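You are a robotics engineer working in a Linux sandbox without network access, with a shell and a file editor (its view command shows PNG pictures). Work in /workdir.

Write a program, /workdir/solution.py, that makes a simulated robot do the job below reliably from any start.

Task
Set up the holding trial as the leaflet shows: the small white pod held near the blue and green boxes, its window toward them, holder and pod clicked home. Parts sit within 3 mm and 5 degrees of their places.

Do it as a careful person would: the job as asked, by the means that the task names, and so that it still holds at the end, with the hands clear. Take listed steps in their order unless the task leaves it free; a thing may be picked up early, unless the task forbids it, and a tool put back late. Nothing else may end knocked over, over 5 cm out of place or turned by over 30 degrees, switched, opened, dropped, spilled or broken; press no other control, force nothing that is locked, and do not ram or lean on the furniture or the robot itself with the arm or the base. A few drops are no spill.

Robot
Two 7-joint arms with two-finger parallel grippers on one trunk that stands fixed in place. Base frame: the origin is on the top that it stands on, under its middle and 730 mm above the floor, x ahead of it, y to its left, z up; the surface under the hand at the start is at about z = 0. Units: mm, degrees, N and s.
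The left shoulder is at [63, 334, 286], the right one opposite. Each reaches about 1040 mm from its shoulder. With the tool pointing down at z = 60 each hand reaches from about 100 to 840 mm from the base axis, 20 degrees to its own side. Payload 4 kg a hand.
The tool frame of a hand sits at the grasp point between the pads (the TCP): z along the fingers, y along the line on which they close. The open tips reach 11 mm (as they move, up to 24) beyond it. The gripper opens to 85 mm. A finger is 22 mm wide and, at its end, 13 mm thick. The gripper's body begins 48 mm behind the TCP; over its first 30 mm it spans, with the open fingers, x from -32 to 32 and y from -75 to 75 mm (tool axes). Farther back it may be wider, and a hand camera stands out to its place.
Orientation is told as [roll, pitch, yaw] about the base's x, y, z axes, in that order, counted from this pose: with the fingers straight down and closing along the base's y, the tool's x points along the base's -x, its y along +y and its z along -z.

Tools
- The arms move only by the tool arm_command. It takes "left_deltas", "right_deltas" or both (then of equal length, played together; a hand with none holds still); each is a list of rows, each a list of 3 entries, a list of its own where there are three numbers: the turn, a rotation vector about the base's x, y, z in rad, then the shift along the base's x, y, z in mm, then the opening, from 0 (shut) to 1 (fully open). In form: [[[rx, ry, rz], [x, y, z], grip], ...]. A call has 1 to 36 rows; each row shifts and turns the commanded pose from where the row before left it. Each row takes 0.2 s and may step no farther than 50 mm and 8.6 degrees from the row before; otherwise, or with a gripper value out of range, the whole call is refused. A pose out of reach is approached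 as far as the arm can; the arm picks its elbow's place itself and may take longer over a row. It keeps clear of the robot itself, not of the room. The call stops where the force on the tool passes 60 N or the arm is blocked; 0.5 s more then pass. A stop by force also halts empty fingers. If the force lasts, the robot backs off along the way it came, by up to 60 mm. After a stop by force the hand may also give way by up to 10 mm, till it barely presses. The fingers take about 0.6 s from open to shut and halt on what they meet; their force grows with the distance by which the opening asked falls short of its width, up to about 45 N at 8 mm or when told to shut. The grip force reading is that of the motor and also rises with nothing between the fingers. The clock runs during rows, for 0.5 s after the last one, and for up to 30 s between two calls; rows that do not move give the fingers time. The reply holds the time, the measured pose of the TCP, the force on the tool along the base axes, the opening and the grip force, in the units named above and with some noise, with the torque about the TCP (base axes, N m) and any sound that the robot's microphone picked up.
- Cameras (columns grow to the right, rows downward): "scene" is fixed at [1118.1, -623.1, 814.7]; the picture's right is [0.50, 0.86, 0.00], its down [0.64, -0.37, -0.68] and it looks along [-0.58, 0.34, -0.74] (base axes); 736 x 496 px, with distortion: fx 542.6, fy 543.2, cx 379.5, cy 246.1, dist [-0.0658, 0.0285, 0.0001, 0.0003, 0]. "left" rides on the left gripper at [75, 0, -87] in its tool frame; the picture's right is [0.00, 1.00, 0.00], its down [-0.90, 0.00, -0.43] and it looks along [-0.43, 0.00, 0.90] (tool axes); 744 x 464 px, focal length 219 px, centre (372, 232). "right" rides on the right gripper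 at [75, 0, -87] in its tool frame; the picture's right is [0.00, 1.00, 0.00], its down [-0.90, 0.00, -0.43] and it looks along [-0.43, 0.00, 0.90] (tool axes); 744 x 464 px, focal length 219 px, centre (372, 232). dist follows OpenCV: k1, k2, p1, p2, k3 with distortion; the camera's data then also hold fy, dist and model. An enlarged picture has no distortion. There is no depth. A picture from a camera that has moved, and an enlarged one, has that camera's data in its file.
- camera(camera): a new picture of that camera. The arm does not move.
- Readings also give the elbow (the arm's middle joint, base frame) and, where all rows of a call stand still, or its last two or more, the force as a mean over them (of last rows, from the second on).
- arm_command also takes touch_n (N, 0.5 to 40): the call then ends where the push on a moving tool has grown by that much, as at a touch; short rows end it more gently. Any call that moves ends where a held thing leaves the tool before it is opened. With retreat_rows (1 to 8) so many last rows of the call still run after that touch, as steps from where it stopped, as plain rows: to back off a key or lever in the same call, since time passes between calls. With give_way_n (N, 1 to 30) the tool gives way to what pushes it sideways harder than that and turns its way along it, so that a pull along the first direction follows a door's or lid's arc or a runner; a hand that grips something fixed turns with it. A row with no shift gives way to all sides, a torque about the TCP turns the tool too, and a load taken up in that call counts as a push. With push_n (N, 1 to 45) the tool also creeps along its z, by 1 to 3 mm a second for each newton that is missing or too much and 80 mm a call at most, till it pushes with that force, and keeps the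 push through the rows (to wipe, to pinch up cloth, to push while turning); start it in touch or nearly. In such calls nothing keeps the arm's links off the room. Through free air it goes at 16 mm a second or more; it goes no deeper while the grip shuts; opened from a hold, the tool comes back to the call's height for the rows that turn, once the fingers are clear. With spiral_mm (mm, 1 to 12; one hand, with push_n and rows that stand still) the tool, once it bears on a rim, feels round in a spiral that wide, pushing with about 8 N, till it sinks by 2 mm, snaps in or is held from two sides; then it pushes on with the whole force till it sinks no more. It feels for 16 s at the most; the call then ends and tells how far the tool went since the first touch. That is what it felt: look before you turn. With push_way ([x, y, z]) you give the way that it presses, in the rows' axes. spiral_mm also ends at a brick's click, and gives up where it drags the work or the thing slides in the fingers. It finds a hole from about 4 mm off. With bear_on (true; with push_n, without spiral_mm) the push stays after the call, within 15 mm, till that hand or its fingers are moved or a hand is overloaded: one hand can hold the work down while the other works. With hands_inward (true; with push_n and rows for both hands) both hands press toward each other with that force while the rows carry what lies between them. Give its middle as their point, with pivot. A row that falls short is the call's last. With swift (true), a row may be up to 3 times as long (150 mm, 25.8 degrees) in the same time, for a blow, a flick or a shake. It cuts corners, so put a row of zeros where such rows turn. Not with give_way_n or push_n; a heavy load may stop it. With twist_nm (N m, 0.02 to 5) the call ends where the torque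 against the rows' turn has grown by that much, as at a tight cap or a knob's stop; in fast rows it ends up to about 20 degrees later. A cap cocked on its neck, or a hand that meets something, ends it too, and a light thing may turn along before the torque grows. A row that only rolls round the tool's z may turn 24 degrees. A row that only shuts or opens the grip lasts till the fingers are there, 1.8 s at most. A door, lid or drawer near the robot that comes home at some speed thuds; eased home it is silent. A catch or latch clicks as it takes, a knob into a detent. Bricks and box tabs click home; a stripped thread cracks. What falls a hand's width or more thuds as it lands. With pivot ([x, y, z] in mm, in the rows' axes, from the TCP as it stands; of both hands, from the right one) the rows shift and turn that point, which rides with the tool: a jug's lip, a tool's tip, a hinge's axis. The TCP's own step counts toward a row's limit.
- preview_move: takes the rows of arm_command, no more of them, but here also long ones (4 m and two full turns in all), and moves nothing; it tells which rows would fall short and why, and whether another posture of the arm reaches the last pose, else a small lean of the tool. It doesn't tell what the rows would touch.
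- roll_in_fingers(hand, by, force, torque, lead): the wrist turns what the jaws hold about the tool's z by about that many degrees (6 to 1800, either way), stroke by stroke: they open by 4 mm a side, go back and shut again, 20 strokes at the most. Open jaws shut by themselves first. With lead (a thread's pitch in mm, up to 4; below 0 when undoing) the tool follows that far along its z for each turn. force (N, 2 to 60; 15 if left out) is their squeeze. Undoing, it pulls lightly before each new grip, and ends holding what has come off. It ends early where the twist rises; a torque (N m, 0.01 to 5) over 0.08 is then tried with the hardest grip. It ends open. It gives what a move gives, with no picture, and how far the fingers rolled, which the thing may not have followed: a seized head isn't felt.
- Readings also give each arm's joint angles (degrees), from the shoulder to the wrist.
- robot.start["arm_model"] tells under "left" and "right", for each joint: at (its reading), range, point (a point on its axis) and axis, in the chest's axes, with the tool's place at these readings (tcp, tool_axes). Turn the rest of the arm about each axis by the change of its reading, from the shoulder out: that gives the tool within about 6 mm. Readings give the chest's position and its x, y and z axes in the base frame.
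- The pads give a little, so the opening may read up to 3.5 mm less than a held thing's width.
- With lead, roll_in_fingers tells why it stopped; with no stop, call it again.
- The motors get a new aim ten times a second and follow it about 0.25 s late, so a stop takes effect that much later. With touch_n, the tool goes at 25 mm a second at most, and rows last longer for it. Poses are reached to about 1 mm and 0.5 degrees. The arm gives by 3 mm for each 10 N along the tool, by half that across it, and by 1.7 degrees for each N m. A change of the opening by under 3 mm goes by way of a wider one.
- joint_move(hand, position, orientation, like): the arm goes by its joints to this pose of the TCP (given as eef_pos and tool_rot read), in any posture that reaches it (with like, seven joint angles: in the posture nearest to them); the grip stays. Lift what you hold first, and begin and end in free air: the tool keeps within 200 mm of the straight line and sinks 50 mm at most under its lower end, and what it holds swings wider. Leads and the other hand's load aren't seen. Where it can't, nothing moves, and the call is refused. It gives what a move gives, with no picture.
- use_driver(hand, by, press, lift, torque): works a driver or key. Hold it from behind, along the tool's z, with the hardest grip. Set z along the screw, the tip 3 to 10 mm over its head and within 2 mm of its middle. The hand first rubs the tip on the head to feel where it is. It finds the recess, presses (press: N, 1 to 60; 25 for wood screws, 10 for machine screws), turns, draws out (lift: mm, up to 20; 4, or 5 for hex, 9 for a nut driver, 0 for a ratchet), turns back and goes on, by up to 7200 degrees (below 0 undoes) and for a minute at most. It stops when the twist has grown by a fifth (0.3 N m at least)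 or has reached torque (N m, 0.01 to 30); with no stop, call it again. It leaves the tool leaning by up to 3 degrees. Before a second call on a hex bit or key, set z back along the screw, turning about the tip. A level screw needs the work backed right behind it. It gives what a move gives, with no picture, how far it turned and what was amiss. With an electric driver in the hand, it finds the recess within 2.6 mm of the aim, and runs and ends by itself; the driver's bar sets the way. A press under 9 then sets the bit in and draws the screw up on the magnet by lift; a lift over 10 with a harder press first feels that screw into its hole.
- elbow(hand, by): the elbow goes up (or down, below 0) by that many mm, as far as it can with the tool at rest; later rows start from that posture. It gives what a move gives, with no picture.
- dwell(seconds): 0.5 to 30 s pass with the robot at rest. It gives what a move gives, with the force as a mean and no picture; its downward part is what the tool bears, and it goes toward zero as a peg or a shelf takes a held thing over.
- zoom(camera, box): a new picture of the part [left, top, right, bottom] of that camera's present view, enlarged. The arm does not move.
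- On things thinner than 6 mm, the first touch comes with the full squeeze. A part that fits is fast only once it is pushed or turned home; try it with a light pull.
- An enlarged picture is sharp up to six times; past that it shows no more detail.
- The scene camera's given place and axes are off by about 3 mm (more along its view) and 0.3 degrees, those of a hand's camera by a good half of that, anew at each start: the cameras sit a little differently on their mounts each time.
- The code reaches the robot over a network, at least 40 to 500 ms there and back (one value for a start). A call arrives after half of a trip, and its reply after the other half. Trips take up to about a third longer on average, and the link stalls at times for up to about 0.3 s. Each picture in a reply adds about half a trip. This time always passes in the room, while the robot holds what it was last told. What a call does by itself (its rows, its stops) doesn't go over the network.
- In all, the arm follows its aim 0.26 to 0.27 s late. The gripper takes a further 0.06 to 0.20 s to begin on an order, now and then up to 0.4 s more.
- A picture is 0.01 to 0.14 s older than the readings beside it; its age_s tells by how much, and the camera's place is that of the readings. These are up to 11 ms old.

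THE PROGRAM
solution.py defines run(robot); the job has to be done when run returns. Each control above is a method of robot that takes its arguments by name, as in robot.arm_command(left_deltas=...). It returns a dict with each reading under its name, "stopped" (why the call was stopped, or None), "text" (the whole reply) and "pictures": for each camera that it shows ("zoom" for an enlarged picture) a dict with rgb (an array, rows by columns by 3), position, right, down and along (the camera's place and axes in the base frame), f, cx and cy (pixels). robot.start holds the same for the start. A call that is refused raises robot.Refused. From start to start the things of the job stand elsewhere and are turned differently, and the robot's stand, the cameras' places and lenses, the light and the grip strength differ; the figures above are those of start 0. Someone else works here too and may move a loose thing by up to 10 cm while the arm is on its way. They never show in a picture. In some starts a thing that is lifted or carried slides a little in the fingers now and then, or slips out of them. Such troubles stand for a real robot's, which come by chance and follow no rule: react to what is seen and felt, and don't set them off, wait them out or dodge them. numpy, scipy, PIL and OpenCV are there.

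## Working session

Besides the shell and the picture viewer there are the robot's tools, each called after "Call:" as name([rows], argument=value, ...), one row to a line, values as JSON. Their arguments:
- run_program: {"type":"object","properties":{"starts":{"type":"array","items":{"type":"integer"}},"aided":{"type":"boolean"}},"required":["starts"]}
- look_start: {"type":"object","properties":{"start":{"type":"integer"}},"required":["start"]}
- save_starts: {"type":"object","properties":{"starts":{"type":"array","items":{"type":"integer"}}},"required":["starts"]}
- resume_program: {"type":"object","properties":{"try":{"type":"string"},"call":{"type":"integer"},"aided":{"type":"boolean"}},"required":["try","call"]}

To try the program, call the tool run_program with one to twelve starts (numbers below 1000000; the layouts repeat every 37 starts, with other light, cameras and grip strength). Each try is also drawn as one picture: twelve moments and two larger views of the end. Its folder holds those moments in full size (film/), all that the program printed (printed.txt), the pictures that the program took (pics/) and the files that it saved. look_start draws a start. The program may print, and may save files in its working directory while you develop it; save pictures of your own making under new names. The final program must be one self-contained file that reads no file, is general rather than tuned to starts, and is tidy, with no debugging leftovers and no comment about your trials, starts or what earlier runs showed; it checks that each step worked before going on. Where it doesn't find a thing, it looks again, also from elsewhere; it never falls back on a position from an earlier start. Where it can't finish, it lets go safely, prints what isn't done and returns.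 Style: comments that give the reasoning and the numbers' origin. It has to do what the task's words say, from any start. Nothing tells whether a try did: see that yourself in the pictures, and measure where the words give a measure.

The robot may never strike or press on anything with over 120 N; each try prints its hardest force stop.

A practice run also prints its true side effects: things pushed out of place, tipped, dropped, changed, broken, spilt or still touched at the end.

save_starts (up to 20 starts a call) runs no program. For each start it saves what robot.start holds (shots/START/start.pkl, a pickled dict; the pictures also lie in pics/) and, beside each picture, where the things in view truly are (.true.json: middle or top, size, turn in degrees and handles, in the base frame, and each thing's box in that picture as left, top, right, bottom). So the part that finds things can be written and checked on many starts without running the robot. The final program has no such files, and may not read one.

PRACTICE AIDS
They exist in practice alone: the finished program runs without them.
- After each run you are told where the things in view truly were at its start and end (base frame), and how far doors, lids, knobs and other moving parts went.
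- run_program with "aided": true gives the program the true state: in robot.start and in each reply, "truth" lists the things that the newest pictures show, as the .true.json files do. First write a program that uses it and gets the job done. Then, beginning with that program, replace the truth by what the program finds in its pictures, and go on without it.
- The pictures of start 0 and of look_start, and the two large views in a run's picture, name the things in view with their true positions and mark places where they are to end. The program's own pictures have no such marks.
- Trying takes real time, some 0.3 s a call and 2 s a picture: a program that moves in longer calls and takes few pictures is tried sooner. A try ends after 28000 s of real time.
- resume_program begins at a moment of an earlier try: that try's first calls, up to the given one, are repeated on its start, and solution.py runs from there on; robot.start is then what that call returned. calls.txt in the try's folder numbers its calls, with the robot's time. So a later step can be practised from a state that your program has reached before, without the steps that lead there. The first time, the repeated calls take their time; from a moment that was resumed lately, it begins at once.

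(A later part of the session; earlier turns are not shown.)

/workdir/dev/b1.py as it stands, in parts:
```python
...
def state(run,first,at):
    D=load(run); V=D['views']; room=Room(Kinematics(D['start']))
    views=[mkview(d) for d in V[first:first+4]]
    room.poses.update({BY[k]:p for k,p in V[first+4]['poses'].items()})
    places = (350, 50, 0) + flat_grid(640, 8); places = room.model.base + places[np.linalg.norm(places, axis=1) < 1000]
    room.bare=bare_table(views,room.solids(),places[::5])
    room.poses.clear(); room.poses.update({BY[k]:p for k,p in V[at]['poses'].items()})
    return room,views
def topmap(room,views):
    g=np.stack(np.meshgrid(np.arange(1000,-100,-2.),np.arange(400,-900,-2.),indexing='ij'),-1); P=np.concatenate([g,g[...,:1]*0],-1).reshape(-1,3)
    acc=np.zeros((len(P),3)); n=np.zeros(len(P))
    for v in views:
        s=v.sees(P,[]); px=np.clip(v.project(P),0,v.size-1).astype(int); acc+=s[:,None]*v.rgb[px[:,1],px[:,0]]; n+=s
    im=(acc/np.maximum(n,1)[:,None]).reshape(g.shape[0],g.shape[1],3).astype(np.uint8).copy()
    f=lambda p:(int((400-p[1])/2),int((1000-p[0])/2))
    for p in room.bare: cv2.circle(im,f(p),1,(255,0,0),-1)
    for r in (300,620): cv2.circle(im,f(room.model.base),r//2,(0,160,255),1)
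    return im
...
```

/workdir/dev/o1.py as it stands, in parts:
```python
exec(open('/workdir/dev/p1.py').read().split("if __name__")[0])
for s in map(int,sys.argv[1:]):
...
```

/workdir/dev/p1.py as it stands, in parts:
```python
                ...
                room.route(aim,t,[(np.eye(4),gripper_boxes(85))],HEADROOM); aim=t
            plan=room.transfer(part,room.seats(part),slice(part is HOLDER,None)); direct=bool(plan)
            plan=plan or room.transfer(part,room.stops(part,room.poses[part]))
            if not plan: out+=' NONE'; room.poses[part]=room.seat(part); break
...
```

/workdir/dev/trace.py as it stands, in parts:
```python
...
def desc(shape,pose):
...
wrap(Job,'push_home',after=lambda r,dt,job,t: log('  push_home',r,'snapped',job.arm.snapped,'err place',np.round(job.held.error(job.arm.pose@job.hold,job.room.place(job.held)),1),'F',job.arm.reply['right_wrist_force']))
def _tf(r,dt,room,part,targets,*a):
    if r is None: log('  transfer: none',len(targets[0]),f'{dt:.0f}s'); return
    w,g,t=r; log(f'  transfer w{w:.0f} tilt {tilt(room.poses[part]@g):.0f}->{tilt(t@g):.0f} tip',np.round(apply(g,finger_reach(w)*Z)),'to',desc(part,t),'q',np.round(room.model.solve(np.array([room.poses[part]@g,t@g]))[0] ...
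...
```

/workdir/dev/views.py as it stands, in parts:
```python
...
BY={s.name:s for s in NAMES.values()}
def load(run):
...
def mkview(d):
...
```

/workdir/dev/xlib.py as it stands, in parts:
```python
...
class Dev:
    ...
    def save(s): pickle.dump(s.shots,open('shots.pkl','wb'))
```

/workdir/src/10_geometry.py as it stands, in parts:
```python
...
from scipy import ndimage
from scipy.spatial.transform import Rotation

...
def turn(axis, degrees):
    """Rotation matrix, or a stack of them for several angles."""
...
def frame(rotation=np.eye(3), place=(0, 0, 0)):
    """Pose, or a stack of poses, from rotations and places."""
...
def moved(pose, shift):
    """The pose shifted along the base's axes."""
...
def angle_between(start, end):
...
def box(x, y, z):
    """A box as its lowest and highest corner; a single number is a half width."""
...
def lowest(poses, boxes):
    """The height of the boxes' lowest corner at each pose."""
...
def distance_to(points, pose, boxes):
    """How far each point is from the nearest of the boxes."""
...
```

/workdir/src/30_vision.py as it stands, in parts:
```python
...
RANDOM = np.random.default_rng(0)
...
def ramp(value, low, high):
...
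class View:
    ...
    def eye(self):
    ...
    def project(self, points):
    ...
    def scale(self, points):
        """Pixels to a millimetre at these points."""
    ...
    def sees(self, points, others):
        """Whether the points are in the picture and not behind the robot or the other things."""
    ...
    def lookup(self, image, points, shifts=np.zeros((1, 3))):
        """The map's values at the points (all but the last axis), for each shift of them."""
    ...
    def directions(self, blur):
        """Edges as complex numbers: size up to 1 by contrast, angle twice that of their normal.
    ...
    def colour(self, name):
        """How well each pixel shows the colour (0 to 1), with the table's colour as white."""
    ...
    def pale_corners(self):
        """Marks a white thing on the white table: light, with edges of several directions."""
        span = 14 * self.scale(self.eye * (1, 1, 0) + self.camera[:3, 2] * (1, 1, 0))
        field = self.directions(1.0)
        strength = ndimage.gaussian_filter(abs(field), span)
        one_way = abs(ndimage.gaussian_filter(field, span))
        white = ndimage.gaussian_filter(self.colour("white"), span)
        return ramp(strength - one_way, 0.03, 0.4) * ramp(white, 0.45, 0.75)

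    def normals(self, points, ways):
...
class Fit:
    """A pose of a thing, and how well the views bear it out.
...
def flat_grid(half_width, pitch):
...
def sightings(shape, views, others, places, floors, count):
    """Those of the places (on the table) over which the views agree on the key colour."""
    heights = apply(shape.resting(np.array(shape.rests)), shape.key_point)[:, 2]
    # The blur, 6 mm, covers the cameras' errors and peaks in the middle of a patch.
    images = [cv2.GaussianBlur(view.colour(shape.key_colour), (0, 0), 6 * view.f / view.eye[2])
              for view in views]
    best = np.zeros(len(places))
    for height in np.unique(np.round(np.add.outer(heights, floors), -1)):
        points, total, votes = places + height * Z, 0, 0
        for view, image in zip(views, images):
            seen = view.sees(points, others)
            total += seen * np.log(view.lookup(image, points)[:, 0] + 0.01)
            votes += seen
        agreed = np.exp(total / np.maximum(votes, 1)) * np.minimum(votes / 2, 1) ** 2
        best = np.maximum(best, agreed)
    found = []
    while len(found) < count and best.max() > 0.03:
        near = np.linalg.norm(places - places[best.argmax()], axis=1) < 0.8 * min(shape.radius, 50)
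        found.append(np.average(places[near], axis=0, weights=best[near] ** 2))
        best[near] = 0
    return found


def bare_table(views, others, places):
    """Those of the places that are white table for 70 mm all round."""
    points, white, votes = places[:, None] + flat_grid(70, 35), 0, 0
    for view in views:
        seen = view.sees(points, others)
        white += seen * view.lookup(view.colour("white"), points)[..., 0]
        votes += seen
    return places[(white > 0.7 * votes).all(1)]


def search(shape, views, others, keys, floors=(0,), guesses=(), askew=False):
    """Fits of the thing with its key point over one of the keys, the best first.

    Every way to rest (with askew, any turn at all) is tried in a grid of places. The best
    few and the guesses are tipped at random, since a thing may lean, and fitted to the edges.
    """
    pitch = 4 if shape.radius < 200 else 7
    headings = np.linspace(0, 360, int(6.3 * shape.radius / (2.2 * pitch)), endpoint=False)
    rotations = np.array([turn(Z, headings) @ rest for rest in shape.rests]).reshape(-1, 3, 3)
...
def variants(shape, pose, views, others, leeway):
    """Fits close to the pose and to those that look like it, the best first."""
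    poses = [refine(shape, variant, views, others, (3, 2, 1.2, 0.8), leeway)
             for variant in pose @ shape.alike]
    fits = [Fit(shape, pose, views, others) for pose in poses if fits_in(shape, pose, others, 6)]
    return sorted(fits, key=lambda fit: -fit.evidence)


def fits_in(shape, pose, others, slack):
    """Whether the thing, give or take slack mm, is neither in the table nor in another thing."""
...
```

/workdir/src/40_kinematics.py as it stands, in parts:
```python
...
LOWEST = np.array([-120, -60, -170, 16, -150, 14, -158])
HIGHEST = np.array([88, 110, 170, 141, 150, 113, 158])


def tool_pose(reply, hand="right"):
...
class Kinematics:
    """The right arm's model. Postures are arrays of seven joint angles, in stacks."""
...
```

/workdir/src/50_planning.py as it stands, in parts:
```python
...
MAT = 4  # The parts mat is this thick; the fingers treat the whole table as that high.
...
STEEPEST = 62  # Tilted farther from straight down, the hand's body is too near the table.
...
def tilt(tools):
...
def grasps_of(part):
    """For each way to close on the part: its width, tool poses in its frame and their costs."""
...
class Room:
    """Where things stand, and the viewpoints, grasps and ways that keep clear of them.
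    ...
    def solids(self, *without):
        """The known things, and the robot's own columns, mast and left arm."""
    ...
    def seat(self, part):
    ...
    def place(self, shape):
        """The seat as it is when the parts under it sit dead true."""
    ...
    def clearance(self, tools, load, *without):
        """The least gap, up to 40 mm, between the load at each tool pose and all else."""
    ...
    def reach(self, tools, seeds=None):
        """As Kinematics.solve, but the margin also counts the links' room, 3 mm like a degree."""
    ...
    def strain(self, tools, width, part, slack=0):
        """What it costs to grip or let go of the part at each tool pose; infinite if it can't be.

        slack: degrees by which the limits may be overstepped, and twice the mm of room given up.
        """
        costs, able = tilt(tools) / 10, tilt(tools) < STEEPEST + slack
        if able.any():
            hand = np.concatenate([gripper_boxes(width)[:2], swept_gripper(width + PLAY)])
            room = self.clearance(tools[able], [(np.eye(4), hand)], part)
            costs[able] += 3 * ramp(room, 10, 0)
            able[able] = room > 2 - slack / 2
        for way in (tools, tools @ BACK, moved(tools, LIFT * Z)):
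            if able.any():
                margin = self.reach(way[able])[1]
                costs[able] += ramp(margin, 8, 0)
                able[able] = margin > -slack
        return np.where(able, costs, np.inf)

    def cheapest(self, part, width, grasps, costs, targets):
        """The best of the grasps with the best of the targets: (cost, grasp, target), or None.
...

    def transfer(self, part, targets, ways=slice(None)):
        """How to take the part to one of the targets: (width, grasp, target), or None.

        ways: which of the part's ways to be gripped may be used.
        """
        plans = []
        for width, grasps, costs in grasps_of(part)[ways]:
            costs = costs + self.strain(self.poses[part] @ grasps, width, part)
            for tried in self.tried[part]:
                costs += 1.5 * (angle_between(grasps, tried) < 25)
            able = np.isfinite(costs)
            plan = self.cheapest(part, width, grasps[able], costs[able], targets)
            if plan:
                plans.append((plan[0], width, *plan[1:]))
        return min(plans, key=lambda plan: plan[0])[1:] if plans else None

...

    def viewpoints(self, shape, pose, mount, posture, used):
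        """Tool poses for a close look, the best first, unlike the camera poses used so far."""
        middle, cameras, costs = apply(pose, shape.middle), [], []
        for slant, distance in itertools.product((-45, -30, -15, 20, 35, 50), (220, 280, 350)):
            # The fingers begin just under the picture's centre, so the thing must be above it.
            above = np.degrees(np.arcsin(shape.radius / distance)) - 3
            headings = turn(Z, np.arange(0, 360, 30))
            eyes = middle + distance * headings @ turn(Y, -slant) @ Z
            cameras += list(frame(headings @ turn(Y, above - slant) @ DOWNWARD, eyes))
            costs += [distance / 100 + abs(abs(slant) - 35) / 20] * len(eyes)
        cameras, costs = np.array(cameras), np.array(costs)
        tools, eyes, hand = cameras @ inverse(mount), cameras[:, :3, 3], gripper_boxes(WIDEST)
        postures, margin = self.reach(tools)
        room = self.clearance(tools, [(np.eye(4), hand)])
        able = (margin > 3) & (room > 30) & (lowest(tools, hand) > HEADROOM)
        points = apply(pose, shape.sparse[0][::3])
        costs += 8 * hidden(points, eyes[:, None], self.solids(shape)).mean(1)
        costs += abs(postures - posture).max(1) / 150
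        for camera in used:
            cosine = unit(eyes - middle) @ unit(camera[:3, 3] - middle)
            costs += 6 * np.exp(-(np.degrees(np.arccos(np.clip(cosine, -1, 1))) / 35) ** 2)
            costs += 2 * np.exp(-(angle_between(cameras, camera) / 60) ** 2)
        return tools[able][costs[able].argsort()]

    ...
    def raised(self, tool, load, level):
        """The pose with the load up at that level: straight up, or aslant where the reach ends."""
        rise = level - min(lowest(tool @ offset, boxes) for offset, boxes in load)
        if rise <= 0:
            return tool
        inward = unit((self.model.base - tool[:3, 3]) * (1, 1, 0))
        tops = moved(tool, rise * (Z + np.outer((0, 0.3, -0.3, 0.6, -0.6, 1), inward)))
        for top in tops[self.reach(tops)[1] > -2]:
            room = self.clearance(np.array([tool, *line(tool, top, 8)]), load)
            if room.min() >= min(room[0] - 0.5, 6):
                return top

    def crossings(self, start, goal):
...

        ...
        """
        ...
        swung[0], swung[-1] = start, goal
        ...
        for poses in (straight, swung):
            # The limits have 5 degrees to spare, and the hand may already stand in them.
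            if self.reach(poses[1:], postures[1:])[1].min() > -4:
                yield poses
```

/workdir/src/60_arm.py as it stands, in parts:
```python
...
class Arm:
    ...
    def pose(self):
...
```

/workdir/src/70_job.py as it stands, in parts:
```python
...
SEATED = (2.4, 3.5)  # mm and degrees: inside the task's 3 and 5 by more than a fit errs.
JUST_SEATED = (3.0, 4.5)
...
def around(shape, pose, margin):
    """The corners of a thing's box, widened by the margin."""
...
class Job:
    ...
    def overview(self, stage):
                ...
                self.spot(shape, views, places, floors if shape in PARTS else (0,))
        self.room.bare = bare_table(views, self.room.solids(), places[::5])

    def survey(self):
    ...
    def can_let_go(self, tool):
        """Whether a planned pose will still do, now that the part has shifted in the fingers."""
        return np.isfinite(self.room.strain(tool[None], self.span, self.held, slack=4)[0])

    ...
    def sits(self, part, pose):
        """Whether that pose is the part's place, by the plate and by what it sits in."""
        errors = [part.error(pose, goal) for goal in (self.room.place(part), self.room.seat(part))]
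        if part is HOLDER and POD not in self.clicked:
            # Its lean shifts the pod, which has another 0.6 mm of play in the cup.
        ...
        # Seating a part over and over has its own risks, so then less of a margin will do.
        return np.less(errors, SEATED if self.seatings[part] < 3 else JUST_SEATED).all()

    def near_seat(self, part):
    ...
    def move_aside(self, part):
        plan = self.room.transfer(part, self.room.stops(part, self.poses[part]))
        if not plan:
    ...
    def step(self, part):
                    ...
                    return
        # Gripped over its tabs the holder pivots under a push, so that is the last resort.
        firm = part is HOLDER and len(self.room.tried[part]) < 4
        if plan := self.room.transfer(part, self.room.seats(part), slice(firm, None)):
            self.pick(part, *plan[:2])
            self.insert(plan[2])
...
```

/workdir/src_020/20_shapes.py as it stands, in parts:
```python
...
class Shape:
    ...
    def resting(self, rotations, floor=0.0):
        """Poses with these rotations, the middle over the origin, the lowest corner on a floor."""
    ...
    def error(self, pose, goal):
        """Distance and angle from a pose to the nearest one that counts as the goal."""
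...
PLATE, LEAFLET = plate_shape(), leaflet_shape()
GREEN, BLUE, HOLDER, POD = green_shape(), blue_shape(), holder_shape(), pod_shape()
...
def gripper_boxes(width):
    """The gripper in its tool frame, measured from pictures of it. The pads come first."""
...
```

```bash
cd /workdir && cat > /tmp/k.py <<'E'
exec(open('/workdir/dev/views.py').read().split("if __name__")[0])
for run,shape in (('021_start11',GREEN),('020_start31',GREEN),('021_start13',POD)):
    D=load(run); V=D['views']; room=Room(Kinematics(D['start'])); views=[mkview(d) for d in V[:4]]
    room.poses.update({BY[k]:p for k,p in V[4]['poses'].items() if k in('plate','leaflet') or shape is POD})
    places = (350, 50, 0) + flat_grid(640, 8); places = room.model.base + places[np.linalg.norm(places, axis=1) < 1000]
    t=np.array(V[5]['truth'][shape.name]['centre'],float)
    print(run,t,np.round(sightings(shape,views,room.solids(),places,(0,),12))[:,:2].tolist())
    print([v.sees(t[None],room.solids())[0] for v in views],[np.round(v.project(t)) for v in views])
print(D['start']['arm_model']['right']['range'])
E
OMP_NUM_THREADS=1 python3 /tmp/k.py; python3 dev/views.py 021_start11 0r 1r 2r 3r
```

```text
021_start11 [ 784. -648.   21.] [[757.0, -615.0], [459.0, -513.0], [726.0, -608.0], [808.0, -633.0], [790.0, -672.0], [831.0, -662.0], [728.0, -652.0], [747.0, -675.0], [813.0, -697.0], [353.0, -436.0], [557.0, -575.0], [769.0, -572.0]]
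[np.True_, np.False_, np.False_, np.False_] [array([539.,  90.]), array([554., 324.]), array([266., -12.]), array([ 458., -144.])]
020_start31 [ 794. -452.   21.] [[772.0, -454.0], [817.0, -446.0], [803.0, -492.0], [778.0, -411.0], [427.0, -495.0], [739.0, -434.0], [731.0, -469.0], [846.0, -430.0], [759.0, -500.0], [510.0, -574.0], [848.0, -475.0], [338.0, -394.0]]
[np.True_, np.True_, np.True_, np.False_] [array([472.,  19.]), array([543., 228.]), array([235.,  79.]), array([ 439., -112.])]
021_start13 [ 268. -174.   34.] [[269.0, -319.0], [267.0, -271.0], [224.0, -291.0], [314.0, -385.0], [249.0, -350.0], [248.0, -383.0], [481.0, -170.0], [397.0, -483.0], [139.0, -499.0], [502.0, -597.0], [303.0, -330.0], [558.0, -406.0]]
[np.True_, np.True_, np.False_, np.True_] [array([187., 102.]), array([260., 136.]), array([453., 282.]), array([446., 202.])]
[[-175.0, 175.0], [-126.0, 126.0], [-175.0, 175.0], [2.0, 145.0], [-175.0, 175.0], [-117.0, 117.0], [-175.0, 175.0]]
```

View /workdir/v.png

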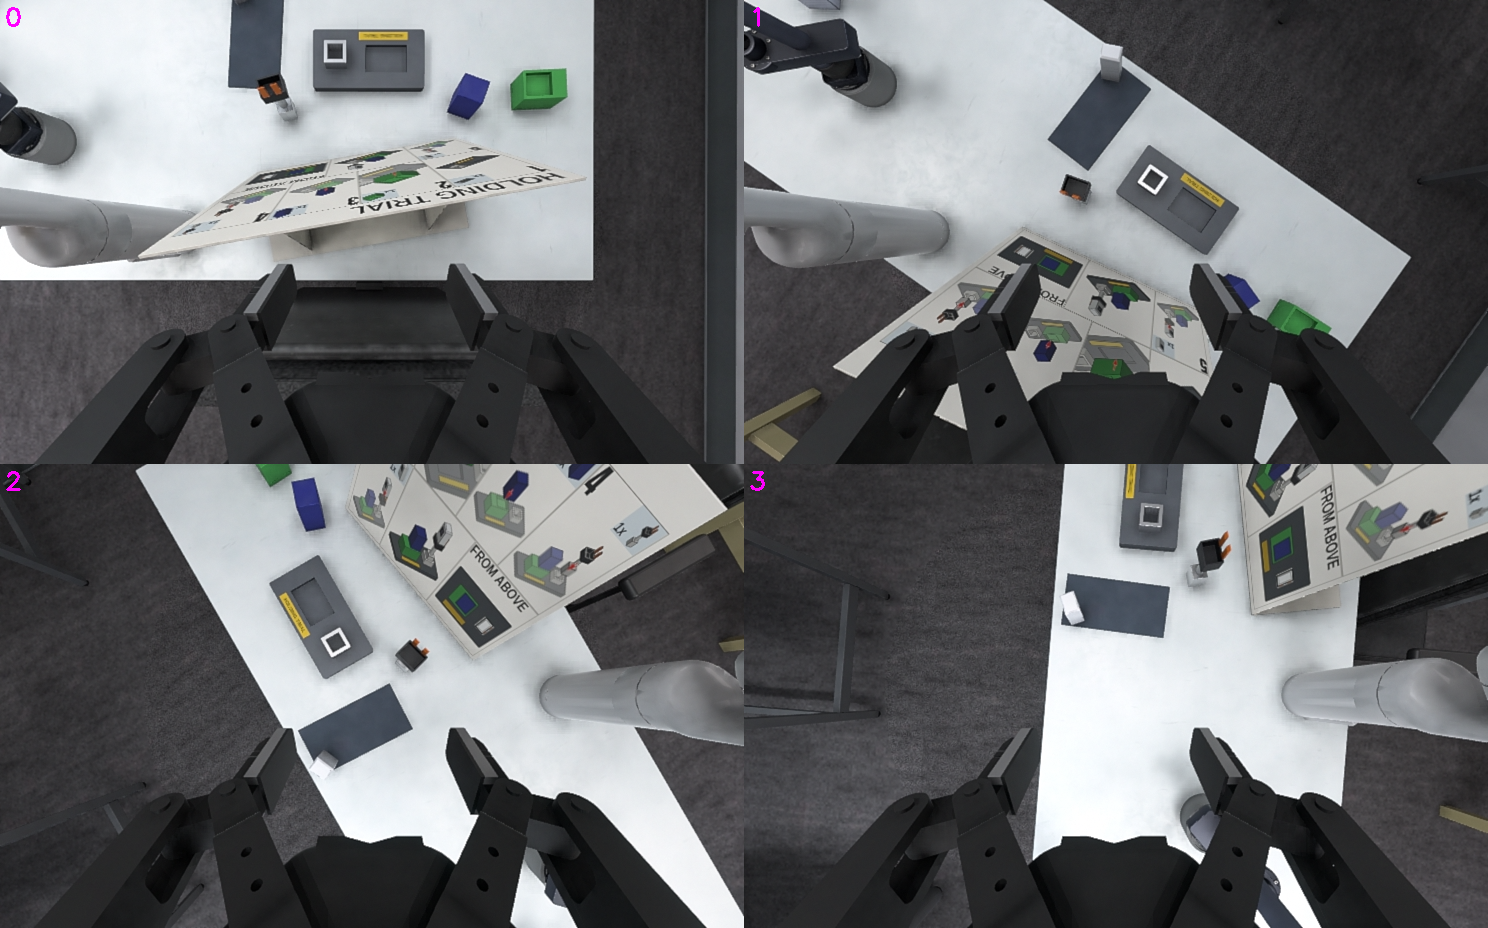

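```bash
cd /workdir && python3 - <<'E'
def sub(path, old, new, n=1):
    s=open(path).read()
    assert s.count(old)==1, (path, old, s.count(old))
    open(path,'w').write(s.replace(old,new))
def between(path,a,b,new):
    s=open(path).read(); i=s.index(a); j=s.index(b,i); open(path,'w').write(s[:i]+new+s[j:])

sub('src/10_geometry.py','from scipy.spatial.transform','from scipy.spatial import Delaunay\nfrom scipy.spatial.transform')
between('src/30_vision.py','def bare_table(','def search(','''def bare_table(views, others, places, inside):
    """Those of the places where a part stands flat: all table or all mat for 30 mm round.

    The dark mat looks like the floor, so a place must also lie between others that are well
    in from the table's edge: those given as inside, and those with 60 mm of white all round.
    """
    def white_and_dark(radius):
        points, white, votes = places[:, None] + flat_grid(radius, radius / 2), 0, 0
        for view in views:
            seen = view.sees(points, others)
            white += seen * view.lookup(view.colour("white"), points)[..., 0]
            votes += seen
        return (white > 0.7 * votes).mean(1), (white < 0.3 * votes).mean(1), (votes > 0).mean(1)

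    inside = np.vstack([inside, places[white_and_dark(60)[0] == 1]])
    white, dark, seen = white_and_dark(30)
    even = (np.maximum(white, dark) == seen) & (seen > 0.6)
    return places[even & (Delaunay(inside[:, :2]).find_simplex(places[:, :2]) >= 0)]


''')
sub('src/30_vision.py','''    fits = [Fit(shape, pose, views, others) for pose in poses if fits_in(shape, pose, others, 6)]
''','''    slack = 4 + 4 / max(view.scale(pose[:3, 3]) for view in views)  # 4 mm and 4 pixels.
    fits = [Fit(shape, pose, views, others) for pose in poses if fits_in(shape, pose, others, slack)]
''')
sub('src/30_vision.py','''        return ramp(strength - one_way, 0.03, 0.4) * ramp(white, 0.45, 0.75)
''','''        on_table = ramp(strength - one_way, 0.03, 0.4) * ramp(white, 0.45, 0.75)
        lighter = white - ndimage.gaussian_filter(self.colour("white"), 2.5 * span)
        return np.maximum(on_table, 0.5 * ramp(lighter, 0.2, 0.45))
''')
sub('src/30_vision.py','''"""Marks a white thing on the white table: light, with edges of several directions."""''','''"""Marks a white thing: by edges of several directions, or as lighter than all round."""''')

# planning
sub('src/50_planning.py','''        slack: degrees by which the limits may be overstepped, and twice the mm of room given up.
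        """
        costs, able = tilt(tools) / 10, tilt(tools) < STEEPEST + slack
''','''        slack: 0 for a plan, and 1 to carry it out when the part has shifted in the fingers.
        """
        costs, able = tilt(tools) / 10, tilt(tools) < STEEPEST + 4 * slack
''')
sub('src/50_planning.py','room > 2 - slack / 2','room > 2 - 2 * slack')
sub('src/50_planning.py','''                costs[able] += ramp(margin, 8, 0)
                able[able] = margin > -slack
''','''                costs[able] += ramp(margin, 8, 0) + 10 * ramp(margin, 0, -SPARE)
                able[able] = margin > -SPARE + 1.5 * (1 - slack)
''')
sub('src/50_planning.py','self.reach(tops)[1] > -2]','self.reach(tops)[1] > -SPARE]')
sub('src/50_planning.py','''            # The limits have 5 degrees to spare, and the hand may already stand in them.
            if self.reach(poses[1:], postures[1:])[1].min() > -4:''','''            if self.reach(poses[1:], postures[1:])[1].min() > -SPARE:''')
sub('src/40_kinematics.py','''HIGHEST = np.array([88, 110, 170, 141, 150, 113, 158])
''','''HIGHEST = np.array([88, 110, 170, 141, 150, 113, 158])
SPARE = 4  # Degrees from these limits to the nearest true stop.
''')
sub('src/70_job.py','slack=4)','slack=1)')
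between('src/50_planning.py','    def transfer(self','    def viewpoints(','''    def transfer(self, part, grips, targets):
        """How to take the part to one of the targets: (width, grasp, target), or None."""
        plans = []
        for width, grasps, costs in grips:
            costs = costs + self.strain(self.poses[part] @ grasps, width, part)
            for tried in self.tried[part]:
                costs += 1.5 * (angle_between(grasps, tried) < 25)
            able = np.isfinite(costs)
            plan = self.cheapest(part, width, grasps[able], costs[able], targets)
            if plan:
                plans.append((plan[0], width, *plan[1:]))
        return min(plans, key=lambda plan: plan[0])[1:] if plans else None

    def seating_grips(self, part):
        """The grasps by which the part may be seated, as grasps_of gives them.

        Gripped over its tabs or from aside the holder pivots, so those are its last resort.
        """
        if part is not HOLDER or len(self.tried[part]) > 4:
            return grasps_of(part)
        width, grasps, costs = grasps_of(part)[1]
        return [(width, grasps[tilt(grasps) < 45], costs[tilt(grasps) < 45])]

    def seats(self, part):
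        """The part's poses in its seat, as targets."""
        return self.seat(part) @ part.same, np.zeros(len(part.same))

    def prospects(self, part, poses):
        """What it costs to seat the part from each pose: 30 if that takes another stop."""
        best = np.full(len(poses), 30.0)
        for width, grasps, costs in self.seating_grips(part):
            costs = costs + self.strain(self.place(part) @ grasps, width, part)
            tools = poses[:, None] @ grasps
            fair = (tilt(tools) < STEEPEST) & (lowest(tools, gripper_boxes(width)) > MAT + 2)
            # Only ten of the likeliest grasps are checked; chance spreads them out.
            hopes = np.where(fair, costs + 4 * RANDOM.random(len(costs)), np.inf)
            picks = np.argsort(hopes)[:, :10]
            strains = self.strain((poses[:, None] @ grasps[picks]).reshape(-1, 4, 4), width, part)
            best = np.minimum(best, (costs[picks] + strains.reshape(picks.shape)).min(1))
        return best

    def stops(self, part, now):
        """Targets on the bare table, in easy reach on the part's way from here to its place."""
        spots = self.bare[abs(np.linalg.norm(self.bare - self.model.base, axis=1) - 490) < 190]
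        elbow_room = [(np.eye(4), np.array([box(50, 50, (50, 60))]))]
        rooms = self.clearance(frame(place=spots), elbow_room, part)
        detours = sum(np.linalg.norm(spots - end[:3, 3], axis=1) for end in (now, self.place(part)))
        costs, chosen = detours / 200 + 4 * ramp(rooms, 40, 0), []
        for index in np.argsort(costs):
            apart = all(np.linalg.norm(spots[index] - spots[other]) > 100 for other in chosen)
            if len(chosen) < 4 and apart and rooms[index] > 10:
                chosen.append(index)
        turned = part.resting(np.array([turn(Z, heading) @ rest for rest in part.rests
                                        for heading in range(0, 360, 30)]))
        poses = moved(turned, spots[chosen, None]).reshape(-1, 4, 4)
        poses = poses[self.clearance(moved(poses, 20 * Z), [(np.eye(4), part.boxes)], part) > 12]
        # Upright is best. Failing that, another face should come down, to get on from there.
        prices = 5 * (1 - poses[:, 2, 2]) + 3 * (poses[:, 2, :3] @ now[2, :3] > 0.9)
        prices += np.repeat(costs[chosen], len(turned)) + self.prospects(part, poses)
        prices += RANDOM.random(len(poses))
        return (poses[:, None] @ part.same).reshape(-1, 4, 4), np.repeat(prices, len(part.same))

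'''.replace('''        poses = poses[self.clearance(moved(poses, 20 * Z), [(np.eye(4), part.boxes)], part) > 12]
''',''))
sub('src/70_job.py','''        # Gripped over its tabs the holder pivots under a push, so that is the last resort.
        firm = part is HOLDER and len(self.room.tried[part]) < 4
        if plan := self.room.transfer(part, self.room.seats(part), slice(firm, None)):
''','''        if plan := self.room.transfer(part, self.room.seating_grips(part), self.room.seats(part)):
''')
sub('src/70_job.py','self.room.transfer(part, self.room.stops(part, self.poses[part]))','self.room.transfer(part, grasps_of(part), self.room.stops(part, self.poses[part]))')
sub('src/70_job.py','''        self.room.bare = bare_table(views, self.room.solids(), places[::5])
''','''        if PLATE in self.poses:
            under_plate = around(PLATE, self.poses[PLATE], 0)
            self.room.bare = bare_table(views, self.room.solids(), places[::5], under_plate)
''')
sub('src/70_job.py','''        errors = [part.error(pose, goal) for goal in (self.room.place(part), self.room.seat(part))]
''','''        errors = [part.error(pose, self.room.place(part))]
''')
sub('src/70_job.py','''        return np.less(errors, SEATED if self.seatings[part] < 3 else JUST_SEATED).all()
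''','''        limits = SEATED if self.seatings[part] < 3 else JUST_SEATED
        in_seat = np.less(part.error(pose, self.room.seat(part)), JUST_SEATED).all()
        return in_seat and np.less(errors, limits).all()
''')
sub('dev/p1.py','room.transfer(part,room.seats(part),slice(part is HOLDER,None))','room.transfer(part,room.seating_grips(part),room.seats(part))')
sub('dev/p1.py','room.transfer(part,room.stops(','room.transfer(part,grasps_of(part),room.stops(')
sub('dev/trace.py','def _tf(r,dt,room,part,targets,*a):','def _tf(r,dt,room,part,grips,targets):')
sub('dev/b1.py','places[::5])','places[::5],around(PLATE,room.poses[PLATE],0))')
sub('dev/b1.py','(300,620)','(300,680)')
E
cat > dev/k1.py <<'E'
# rank of the true key of each part in the first overview of runs
exec(open('/workdir/dev/views.py').read().split("if __name__")[0])
for run in sys.argv[1:]:
    D=load(run); V=D['views']; room=Room(Kinematics(D['start'])); views=[mkview(d) for d in V[:4]]
    room.poses.update({BY[k]:p for k,p in V[4]['poses'].items() if k!='pod'})
    places = (350, 50, 0) + flat_grid(640, 8); places = room.model.base + places[np.linalg.norm(places, axis=1) < 1000]
    t=np.array([d for d in V if 'pod' in d['truth']][0]['truth']['pod']['centre'],float)
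    d=np.linalg.norm((np.array(sightings(POD,views,room.solids(),places,(0,),12))-t)[:,:2],axis=1)
    print(run,'rank',int(d.argmin()),'off',round(d.min()),'of',len(d),flush=True)
E
export OMP_NUM_THREADS=1; python3 dev/k1.py $(cd runs; ls -d 019* 020* 021*) | tr '\n' ';' & python3 dev/b1.py 021_start32:0 021_start3:0 021_start9:0 021_start13:0; wait
```

```text
019_start13 rank 1 off 97 of 12;019_start2 rank 6 off 18 of 12;019_start26 rank 1 off 6 of 12;019_start30 rank 0 off 20 of 12;019_start33 rank 4 off 4 of 12;019_start9 rank 6 off 14 of 12;020_start1 rank 3 off 21 of 12;020_start14 rank 0 off 10 of 12;020_start18 rank 0 off 5 of 12;020_start21 rank 2 off 5 of 12;020_start22 rank 4 off 7 of 12;020_start28 rank 1 off 16 of 12;020_start3 rank 0 off 16 of 12;020_start31 rank 1 off 16 of 12;020_start32 rank 5 off 8 of 12;020_start36 rank 1 off 15 of 12;020_start5 rank 0 off 8 of 12;020_start8 rank 0 off 5 of 12;021_start10 rank 0 off 17 of 12;021_start11 rank 2 off 17 of 12;021_start13 rank 1 off 97 of 12;021_start14 rank 0 off 10 of 12;021_start28 rank 1 off 16 of 12;021_start3 rank 0 off 16 of 12;021_start31 rank 0 off 12 of 12;021_start32 rank 1 off 16 of 12;021_start4 rank 1 off 18 of 12;021_start6 rank 1 off 19 of 12;021_start7 rank 1 off 17 of 12;021_start9 rank 4 off 11 of 12;
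```

View /workdir/v.png

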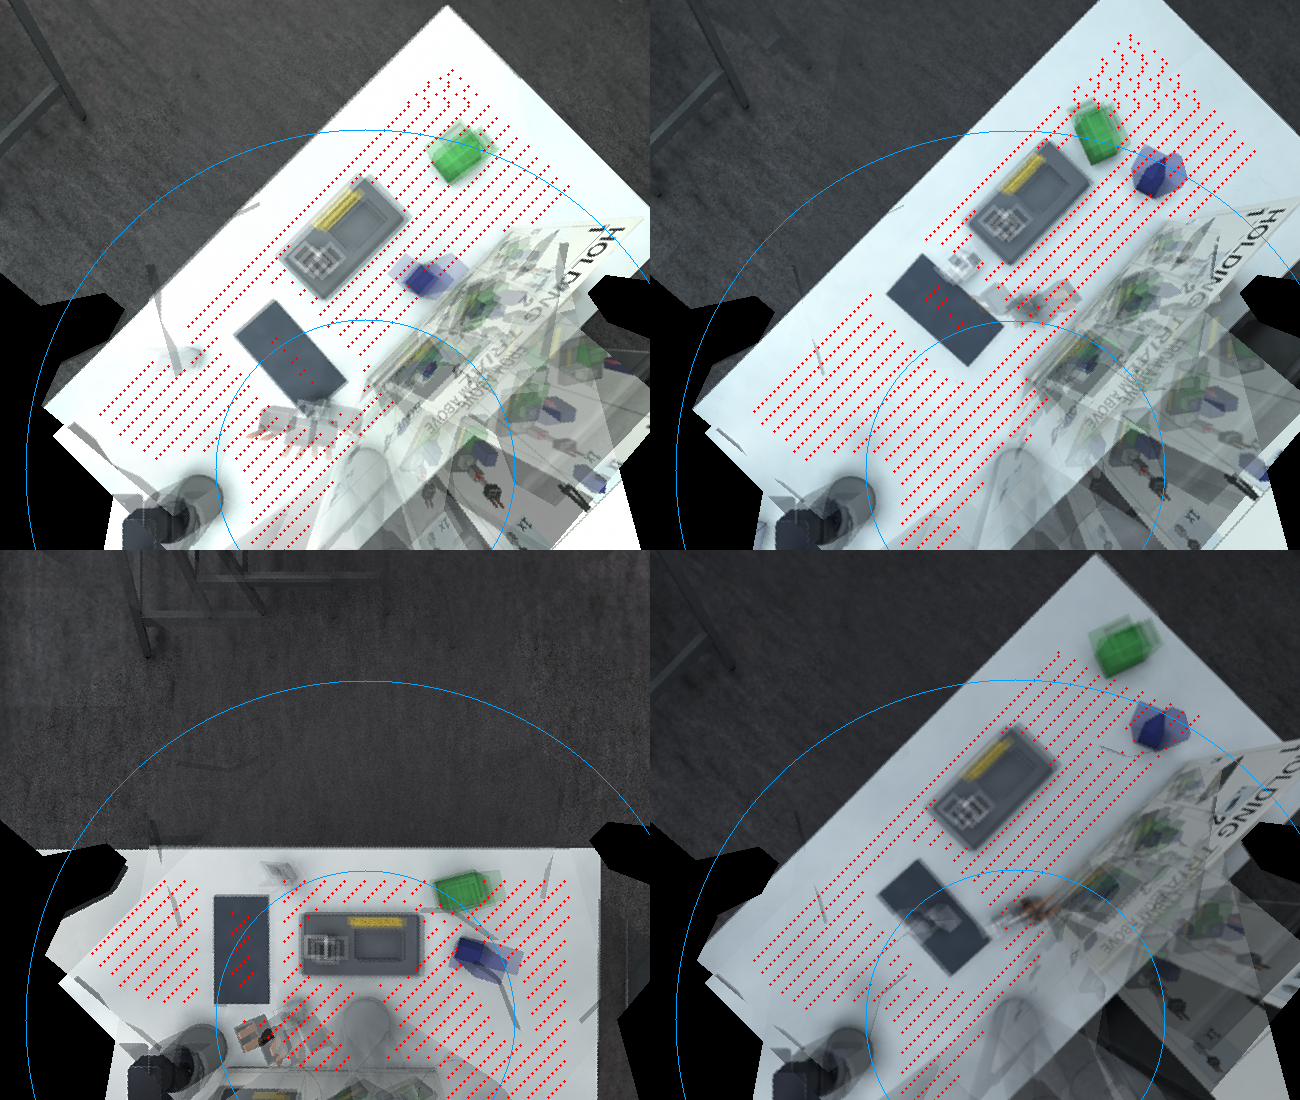

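```bash
cd /workdir && python3 - <<'E'
def sub(path, old, new, n=1):
    s=open(path).read()
    assert s.count(old)==1, (path, old, s.count(old))
    open(path,'w').write(s.replace(old,new))
sub('src/50_planning.py','''        elbow_room = [(np.eye(4), np.array([box(50, 50, (50, 60))]))]
        rooms = self.clearance(frame(place=spots), elbow_room, part)
''','''        rooms = np.min([distance_to(spots + 15 * Z, *solid) for solid in self.solids(part)], axis=0)
''')
sub('src/50_planning.py','4 * ramp(rooms, 40, 0), []','4 * ramp(rooms, 140, 60), []')
sub('src/50_planning.py','rooms[index] > 10:','rooms[index] > part.radius + 10:')
sub('src/30_vision.py','''        white = ndimage.gaussian_filter(self.colour("white"), span)
''','''        near, white, far = (ndimage.gaussian_filter(self.colour("white"), span * share)
                            for share in (0.5, 1, 1.5))
''')
sub('src/30_vision.py','''        lighter = white - ndimage.gaussian_filter(self.colour("white"), 2.5 * span)
        return np.maximum(on_table, 0.5 * ramp(lighter, 0.2, 0.45))
''','''        return np.maximum(on_table, ramp(near - far, 0.15, 0.6))
''')
sub('src/70_job.py','POD: 7}','POD: 10}')
E
export OMP_NUM_THREADS=1; python3 dev/k1.py $(cd runs; ls -d 019* 020* 021*) | tr '\n' ';' | sed 's/ of 12//g' & 
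cat > dev/d2.py <<'E'
# plans a part from a logged state to its seat: RUN firstoverview view part
exec(open('/workdir/dev/b1.py').read().split("if __name__=='__main__':\n    ims")[0])
for a in sys.argv[1:]:
    run,first,at,name=a.split(':'); part=BY[name]; room,views=state(run,int(first),int(at)); out=a; t0=time.time()
    for k in range(5):
        plan=room.transfer(part,room.seating_grips(part),room.seats(part)); direct=bool(plan)
        plan=plan or room.transfer(part,grasps_of(part),room.stops(part,room.poses[part]))
        if not plan: out+=' NONE'; break
        w,g,t=plan; room.tried[part].append(g); out+=f" | w{w:.0f} {tilt(room.poses[part]@g):.0f}>{tilt(t@g):.0f} {'SEAT' if direct else desc(part,t)}"
        room.poses[part]=t
        if direct: break
    print(out,f'{time.time()-t0:.0f}s')
E
python3 dev/d2.py 021_start32:36:46:pod 021_start32:36:52:pod 021_start32:53:70:pod 021_start13:0:28:holder 021_start9:0:35:holder 021_start14:0:26:holder 021_start3:0:35:pod 021_start31:0:25:holder 021_start28:0:31:holder; wait
```

```text
021_start32:36:46:pod | w28 1>0 (378.0,-48.2,19.0) yaw -120.0 tilt 90.0 zdir -30 | w28 60>30 SEAT 10s
021_start32:36:52:pod | w28 0>0 (274.0,55.8,19.0) yaw -90.0 tilt 90.0 zdir -0 | w28 50>40 SEAT 8s
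021_start32:53:70:pod | w28 1>0 (338.0,-8.2,19.0) yaw -120.0 tilt 90.0 zdir -30 | w28 50>40 SEAT 9s
021_start13:0:28:holder | w45 8>10 (386.0,-56.0,17.9) yaw 150.0 tilt 90.0 zdir -30 | w45 50>40 SEAT 4s
021_start9:0:35:holder | w35 30>30 (233.9,-64.0,56.5) yaw -60.0 tilt 0.0 zdir 0 | w45 20>20 SEAT 3s
021_start14:0:26:holder | w45 40>40 SEAT 0s
019_start13 rank 1 off 97;019_start2 rank 6 off 18;019_start26 rank 1 off 6;019_start30 rank 0 off 20;019_start33 rank 4 off 4;019_start9 rank 6 off 14;020_start1 rank 3 off 21;020_start14 rank 0 off 10;020_start18 rank 0 off 5;020_start21 rank 2 off 5;020_start22 rank 3 off 9;020_start28 rank 1 off 16;020_start3 rank 0 off 16;020_start31 rank 1 off 16;020_start32 rank 5 off 8;020_start36 rank 1 off 15;020_start5 rank 0 off 8;020_start8 rank 0 off 5;021_start10 rank 0 off 17;021_start11 rank 2 off 17;021_start13 rank 1 off 97;021_start14 rank 0 off 10;021_start28 rank 1 off 16;021_start3 rank 0 off 16;021_start31 rank 0 off 12;021_start32 rank 1 off 16;021_start4 rank 1 off 18;021_start6 rank 1 off 18;021_start7 rank 1 off 17;021_start9 rank 4 off 11;Traceback (most recent call last):
  File "/workdir/dev/d2.py", line 6, in <module>
    plan=room.transfer(part,room.seating_grips(part),room.seats(part)); direct=bool(plan)
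  File "/workdir/src/50_planning.py", line 151, in transfer
    costs = costs + self.strain(self.poses[part] @ grasps, width, part)
                                ~~~~~~~~~~^^^^^^
KeyError: <__main__.Shape object at 0x7f9042af9010>
```

```bash
cd /workdir && cat > /tmp/k2.py <<'E'
exec(open('/workdir/dev/views.py').read().split("if __name__")[0])
rows=[]
for run in sys.argv[1:]:
    D=load(run); V=D['views']; views=[mkview(d) for d in V[:4]]
    t=np.array([d for d in V if 'pod' in d['truth']][0]['truth']['pod']['centre'],float); a=[];b=[];c=[]
    for v in views:
        u,w=v.project(t).astype(int); M=np.float32([[4,0,200-4*u],[0,4,150-4*w]])
        f=lambda im: cv2.warpAffine(im,M,(400,300))
        a.append(f(v.rgb)); b.append(f(np.dstack([v.colour('pale corner')*255,v.colour('pale corner')*255,v.colour('white')*255]).astype(np.uint8)))
    rows+= [np.hstack(a),np.hstack(b)]
Image.fromarray(np.vstack(rows)).save('/workdir/v.png')
E
OMP_NUM_THREADS=1 python3 /tmp/k2.py 021_start13 019_start2
```

```text
(no output)
```

View /workdir/v.png

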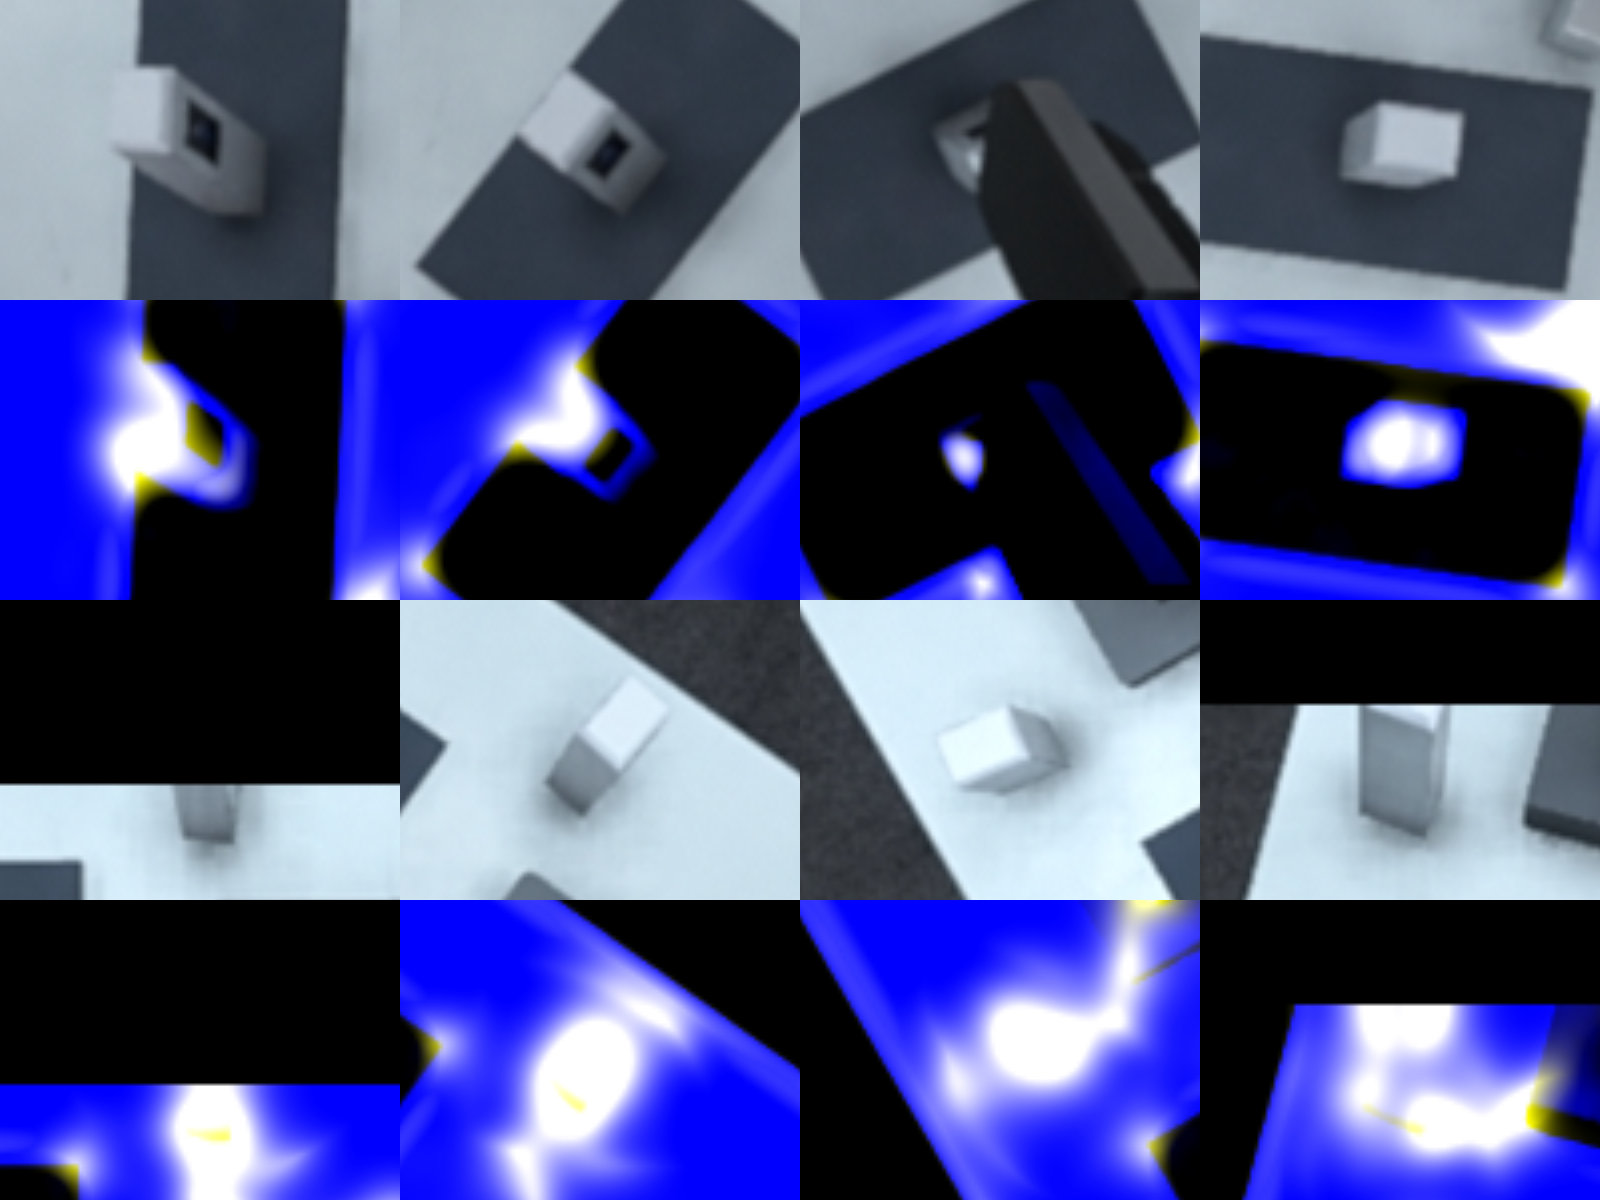

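```bash
cd /workdir && python3 - <<'E'
def sub(path, old, new, n=1):
    s=open(path).read()
    assert s.count(old)==1, (path, old, s.count(old))
    open(path,'w').write(s.replace(old,new))
sub('src/30_vision.py','''    # The blur, 6 mm, covers''','''    if shape is POD:  # Its sides may be dark with shade or with the window, but not its top.
        heights = np.append(heights, POD.bounds[1, 2])
    # The blur, 6 mm, covers''')
E
export OMP_NUM_THREADS=1; python3 dev/k1.py $(cd runs; ls -d 019* 020* 021*) | tr '\n' ';' | sed 's/ of 12//g' & 
grep -E "confirm (pod|holde)" runs/021_start3/log.txt runs/021_start31/log.txt runs/021_start28/log.txt | cut -c1-70;  python3 dev/d2.py 021_start31:0:24:holder 021_start28:0:30:holder;  wait
```

```text
runs/021_start3/log.txt: 316.6 c129   confirm holde v26 m0.80 iv0.54 m
runs/021_start3/log.txt: 364.2 c160   confirm holde v31 m0.80 iv0.52 m
runs/021_start3/log.txt: 400.6 c178   confirm pod v34 m0.67 iv0.52 mov
runs/021_start3/log.txt: 518.7 c221   confirm pod v40 m0.64 iv0.70 mov
runs/021_start3/log.txt: 598.0 c255   confirm pod v45 m0.65 iv0.43 mov
runs/021_start3/log.txt: 622.2 c267   confirm holde v48 m0.63 iv0.18 m
runs/021_start3/log.txt: 647.5 c281   confirm pod v50 m0.62 iv0.37 mov
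runs/021_start31/log.txt: 309.5 c131   confirm holde v26 m0.72 iv0.58 
runs/021_start31/log.txt: 389.7 c165   confirm holde v31 m0.80 iv0.51 
runs/021_start31/log.txt: 436.5 c195   confirm holde v36 m0.80 iv0.49 
runs/021_start31/log.txt: 474.3 c214   confirm pod v39 m0.76 iv0.42 mo
runs/021_start31/log.txt: 500.4 c227   confirm holde v42 m0.65 iv0.18 
runs/021_start31/log.txt: 524.6 c241   confirm pod v44 m0.63 iv0.37 mo
runs/021_start28/log.txt: 425.6 c185   confirm holde v33 m0.68 iv0.46 
runs/021_start28/log.txt: 478.5 c216   confirm holde v38 m0.81 iv0.40 
runs/021_start28/log.txt: 516.8 c235   confirm pod v41 m0.39 iv0.42 mo
runs/021_start28/log.txt: 543.5 c248   confirm holde v44 m0.66 iv0.19 
runs/021_start28/log.txt: 569.4 c262   confirm pod v46 m0.68 iv0.39 mo
021_start31:0:24:holder | w35 24>60 (370.1,0.0,56.5) yaw 60.0 tilt 0.0 zdir 0 | w45 0>0 SEAT 5s
021_start28:0:30:holder | w45 47>40 SEAT 0s
019_start13 rank 4 off 3;019_start2 rank 2 off 16;019_start26 rank 1 off 3;019_start30 rank 0 off 20;019_start33 rank 4 off 4;019_start9 rank 11 off 14;020_start1 rank 2 off 14;020_start14 rank 0 off 10;020_start18 rank 0 off 6;020_start21 rank 2 off 5;020_start22 rank 4 off 7;020_start28 rank 1 off 16;020_start3 rank 0 off 16;020_start31 rank 1 off 16;020_start32 rank 6 off 8;020_start36 rank 1 off 14;020_start5 rank 0 off 8;020_start8 rank 0 off 5;021_start10 rank 0 off 17;021_start11 rank 2 off 17;021_start13 rank 2 off 3;021_start14 rank 0 off 10;021_start28 rank 1 off 16;021_start3 rank 0 off 16;021_start31 rank 0 off 11;021_start32 rank 1 off 16;021_start4 rank 2 off 18;021_start6 rank 2 off 15;021_start7 rank 2 off 17;021_start9 rank 6 off 11;
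```

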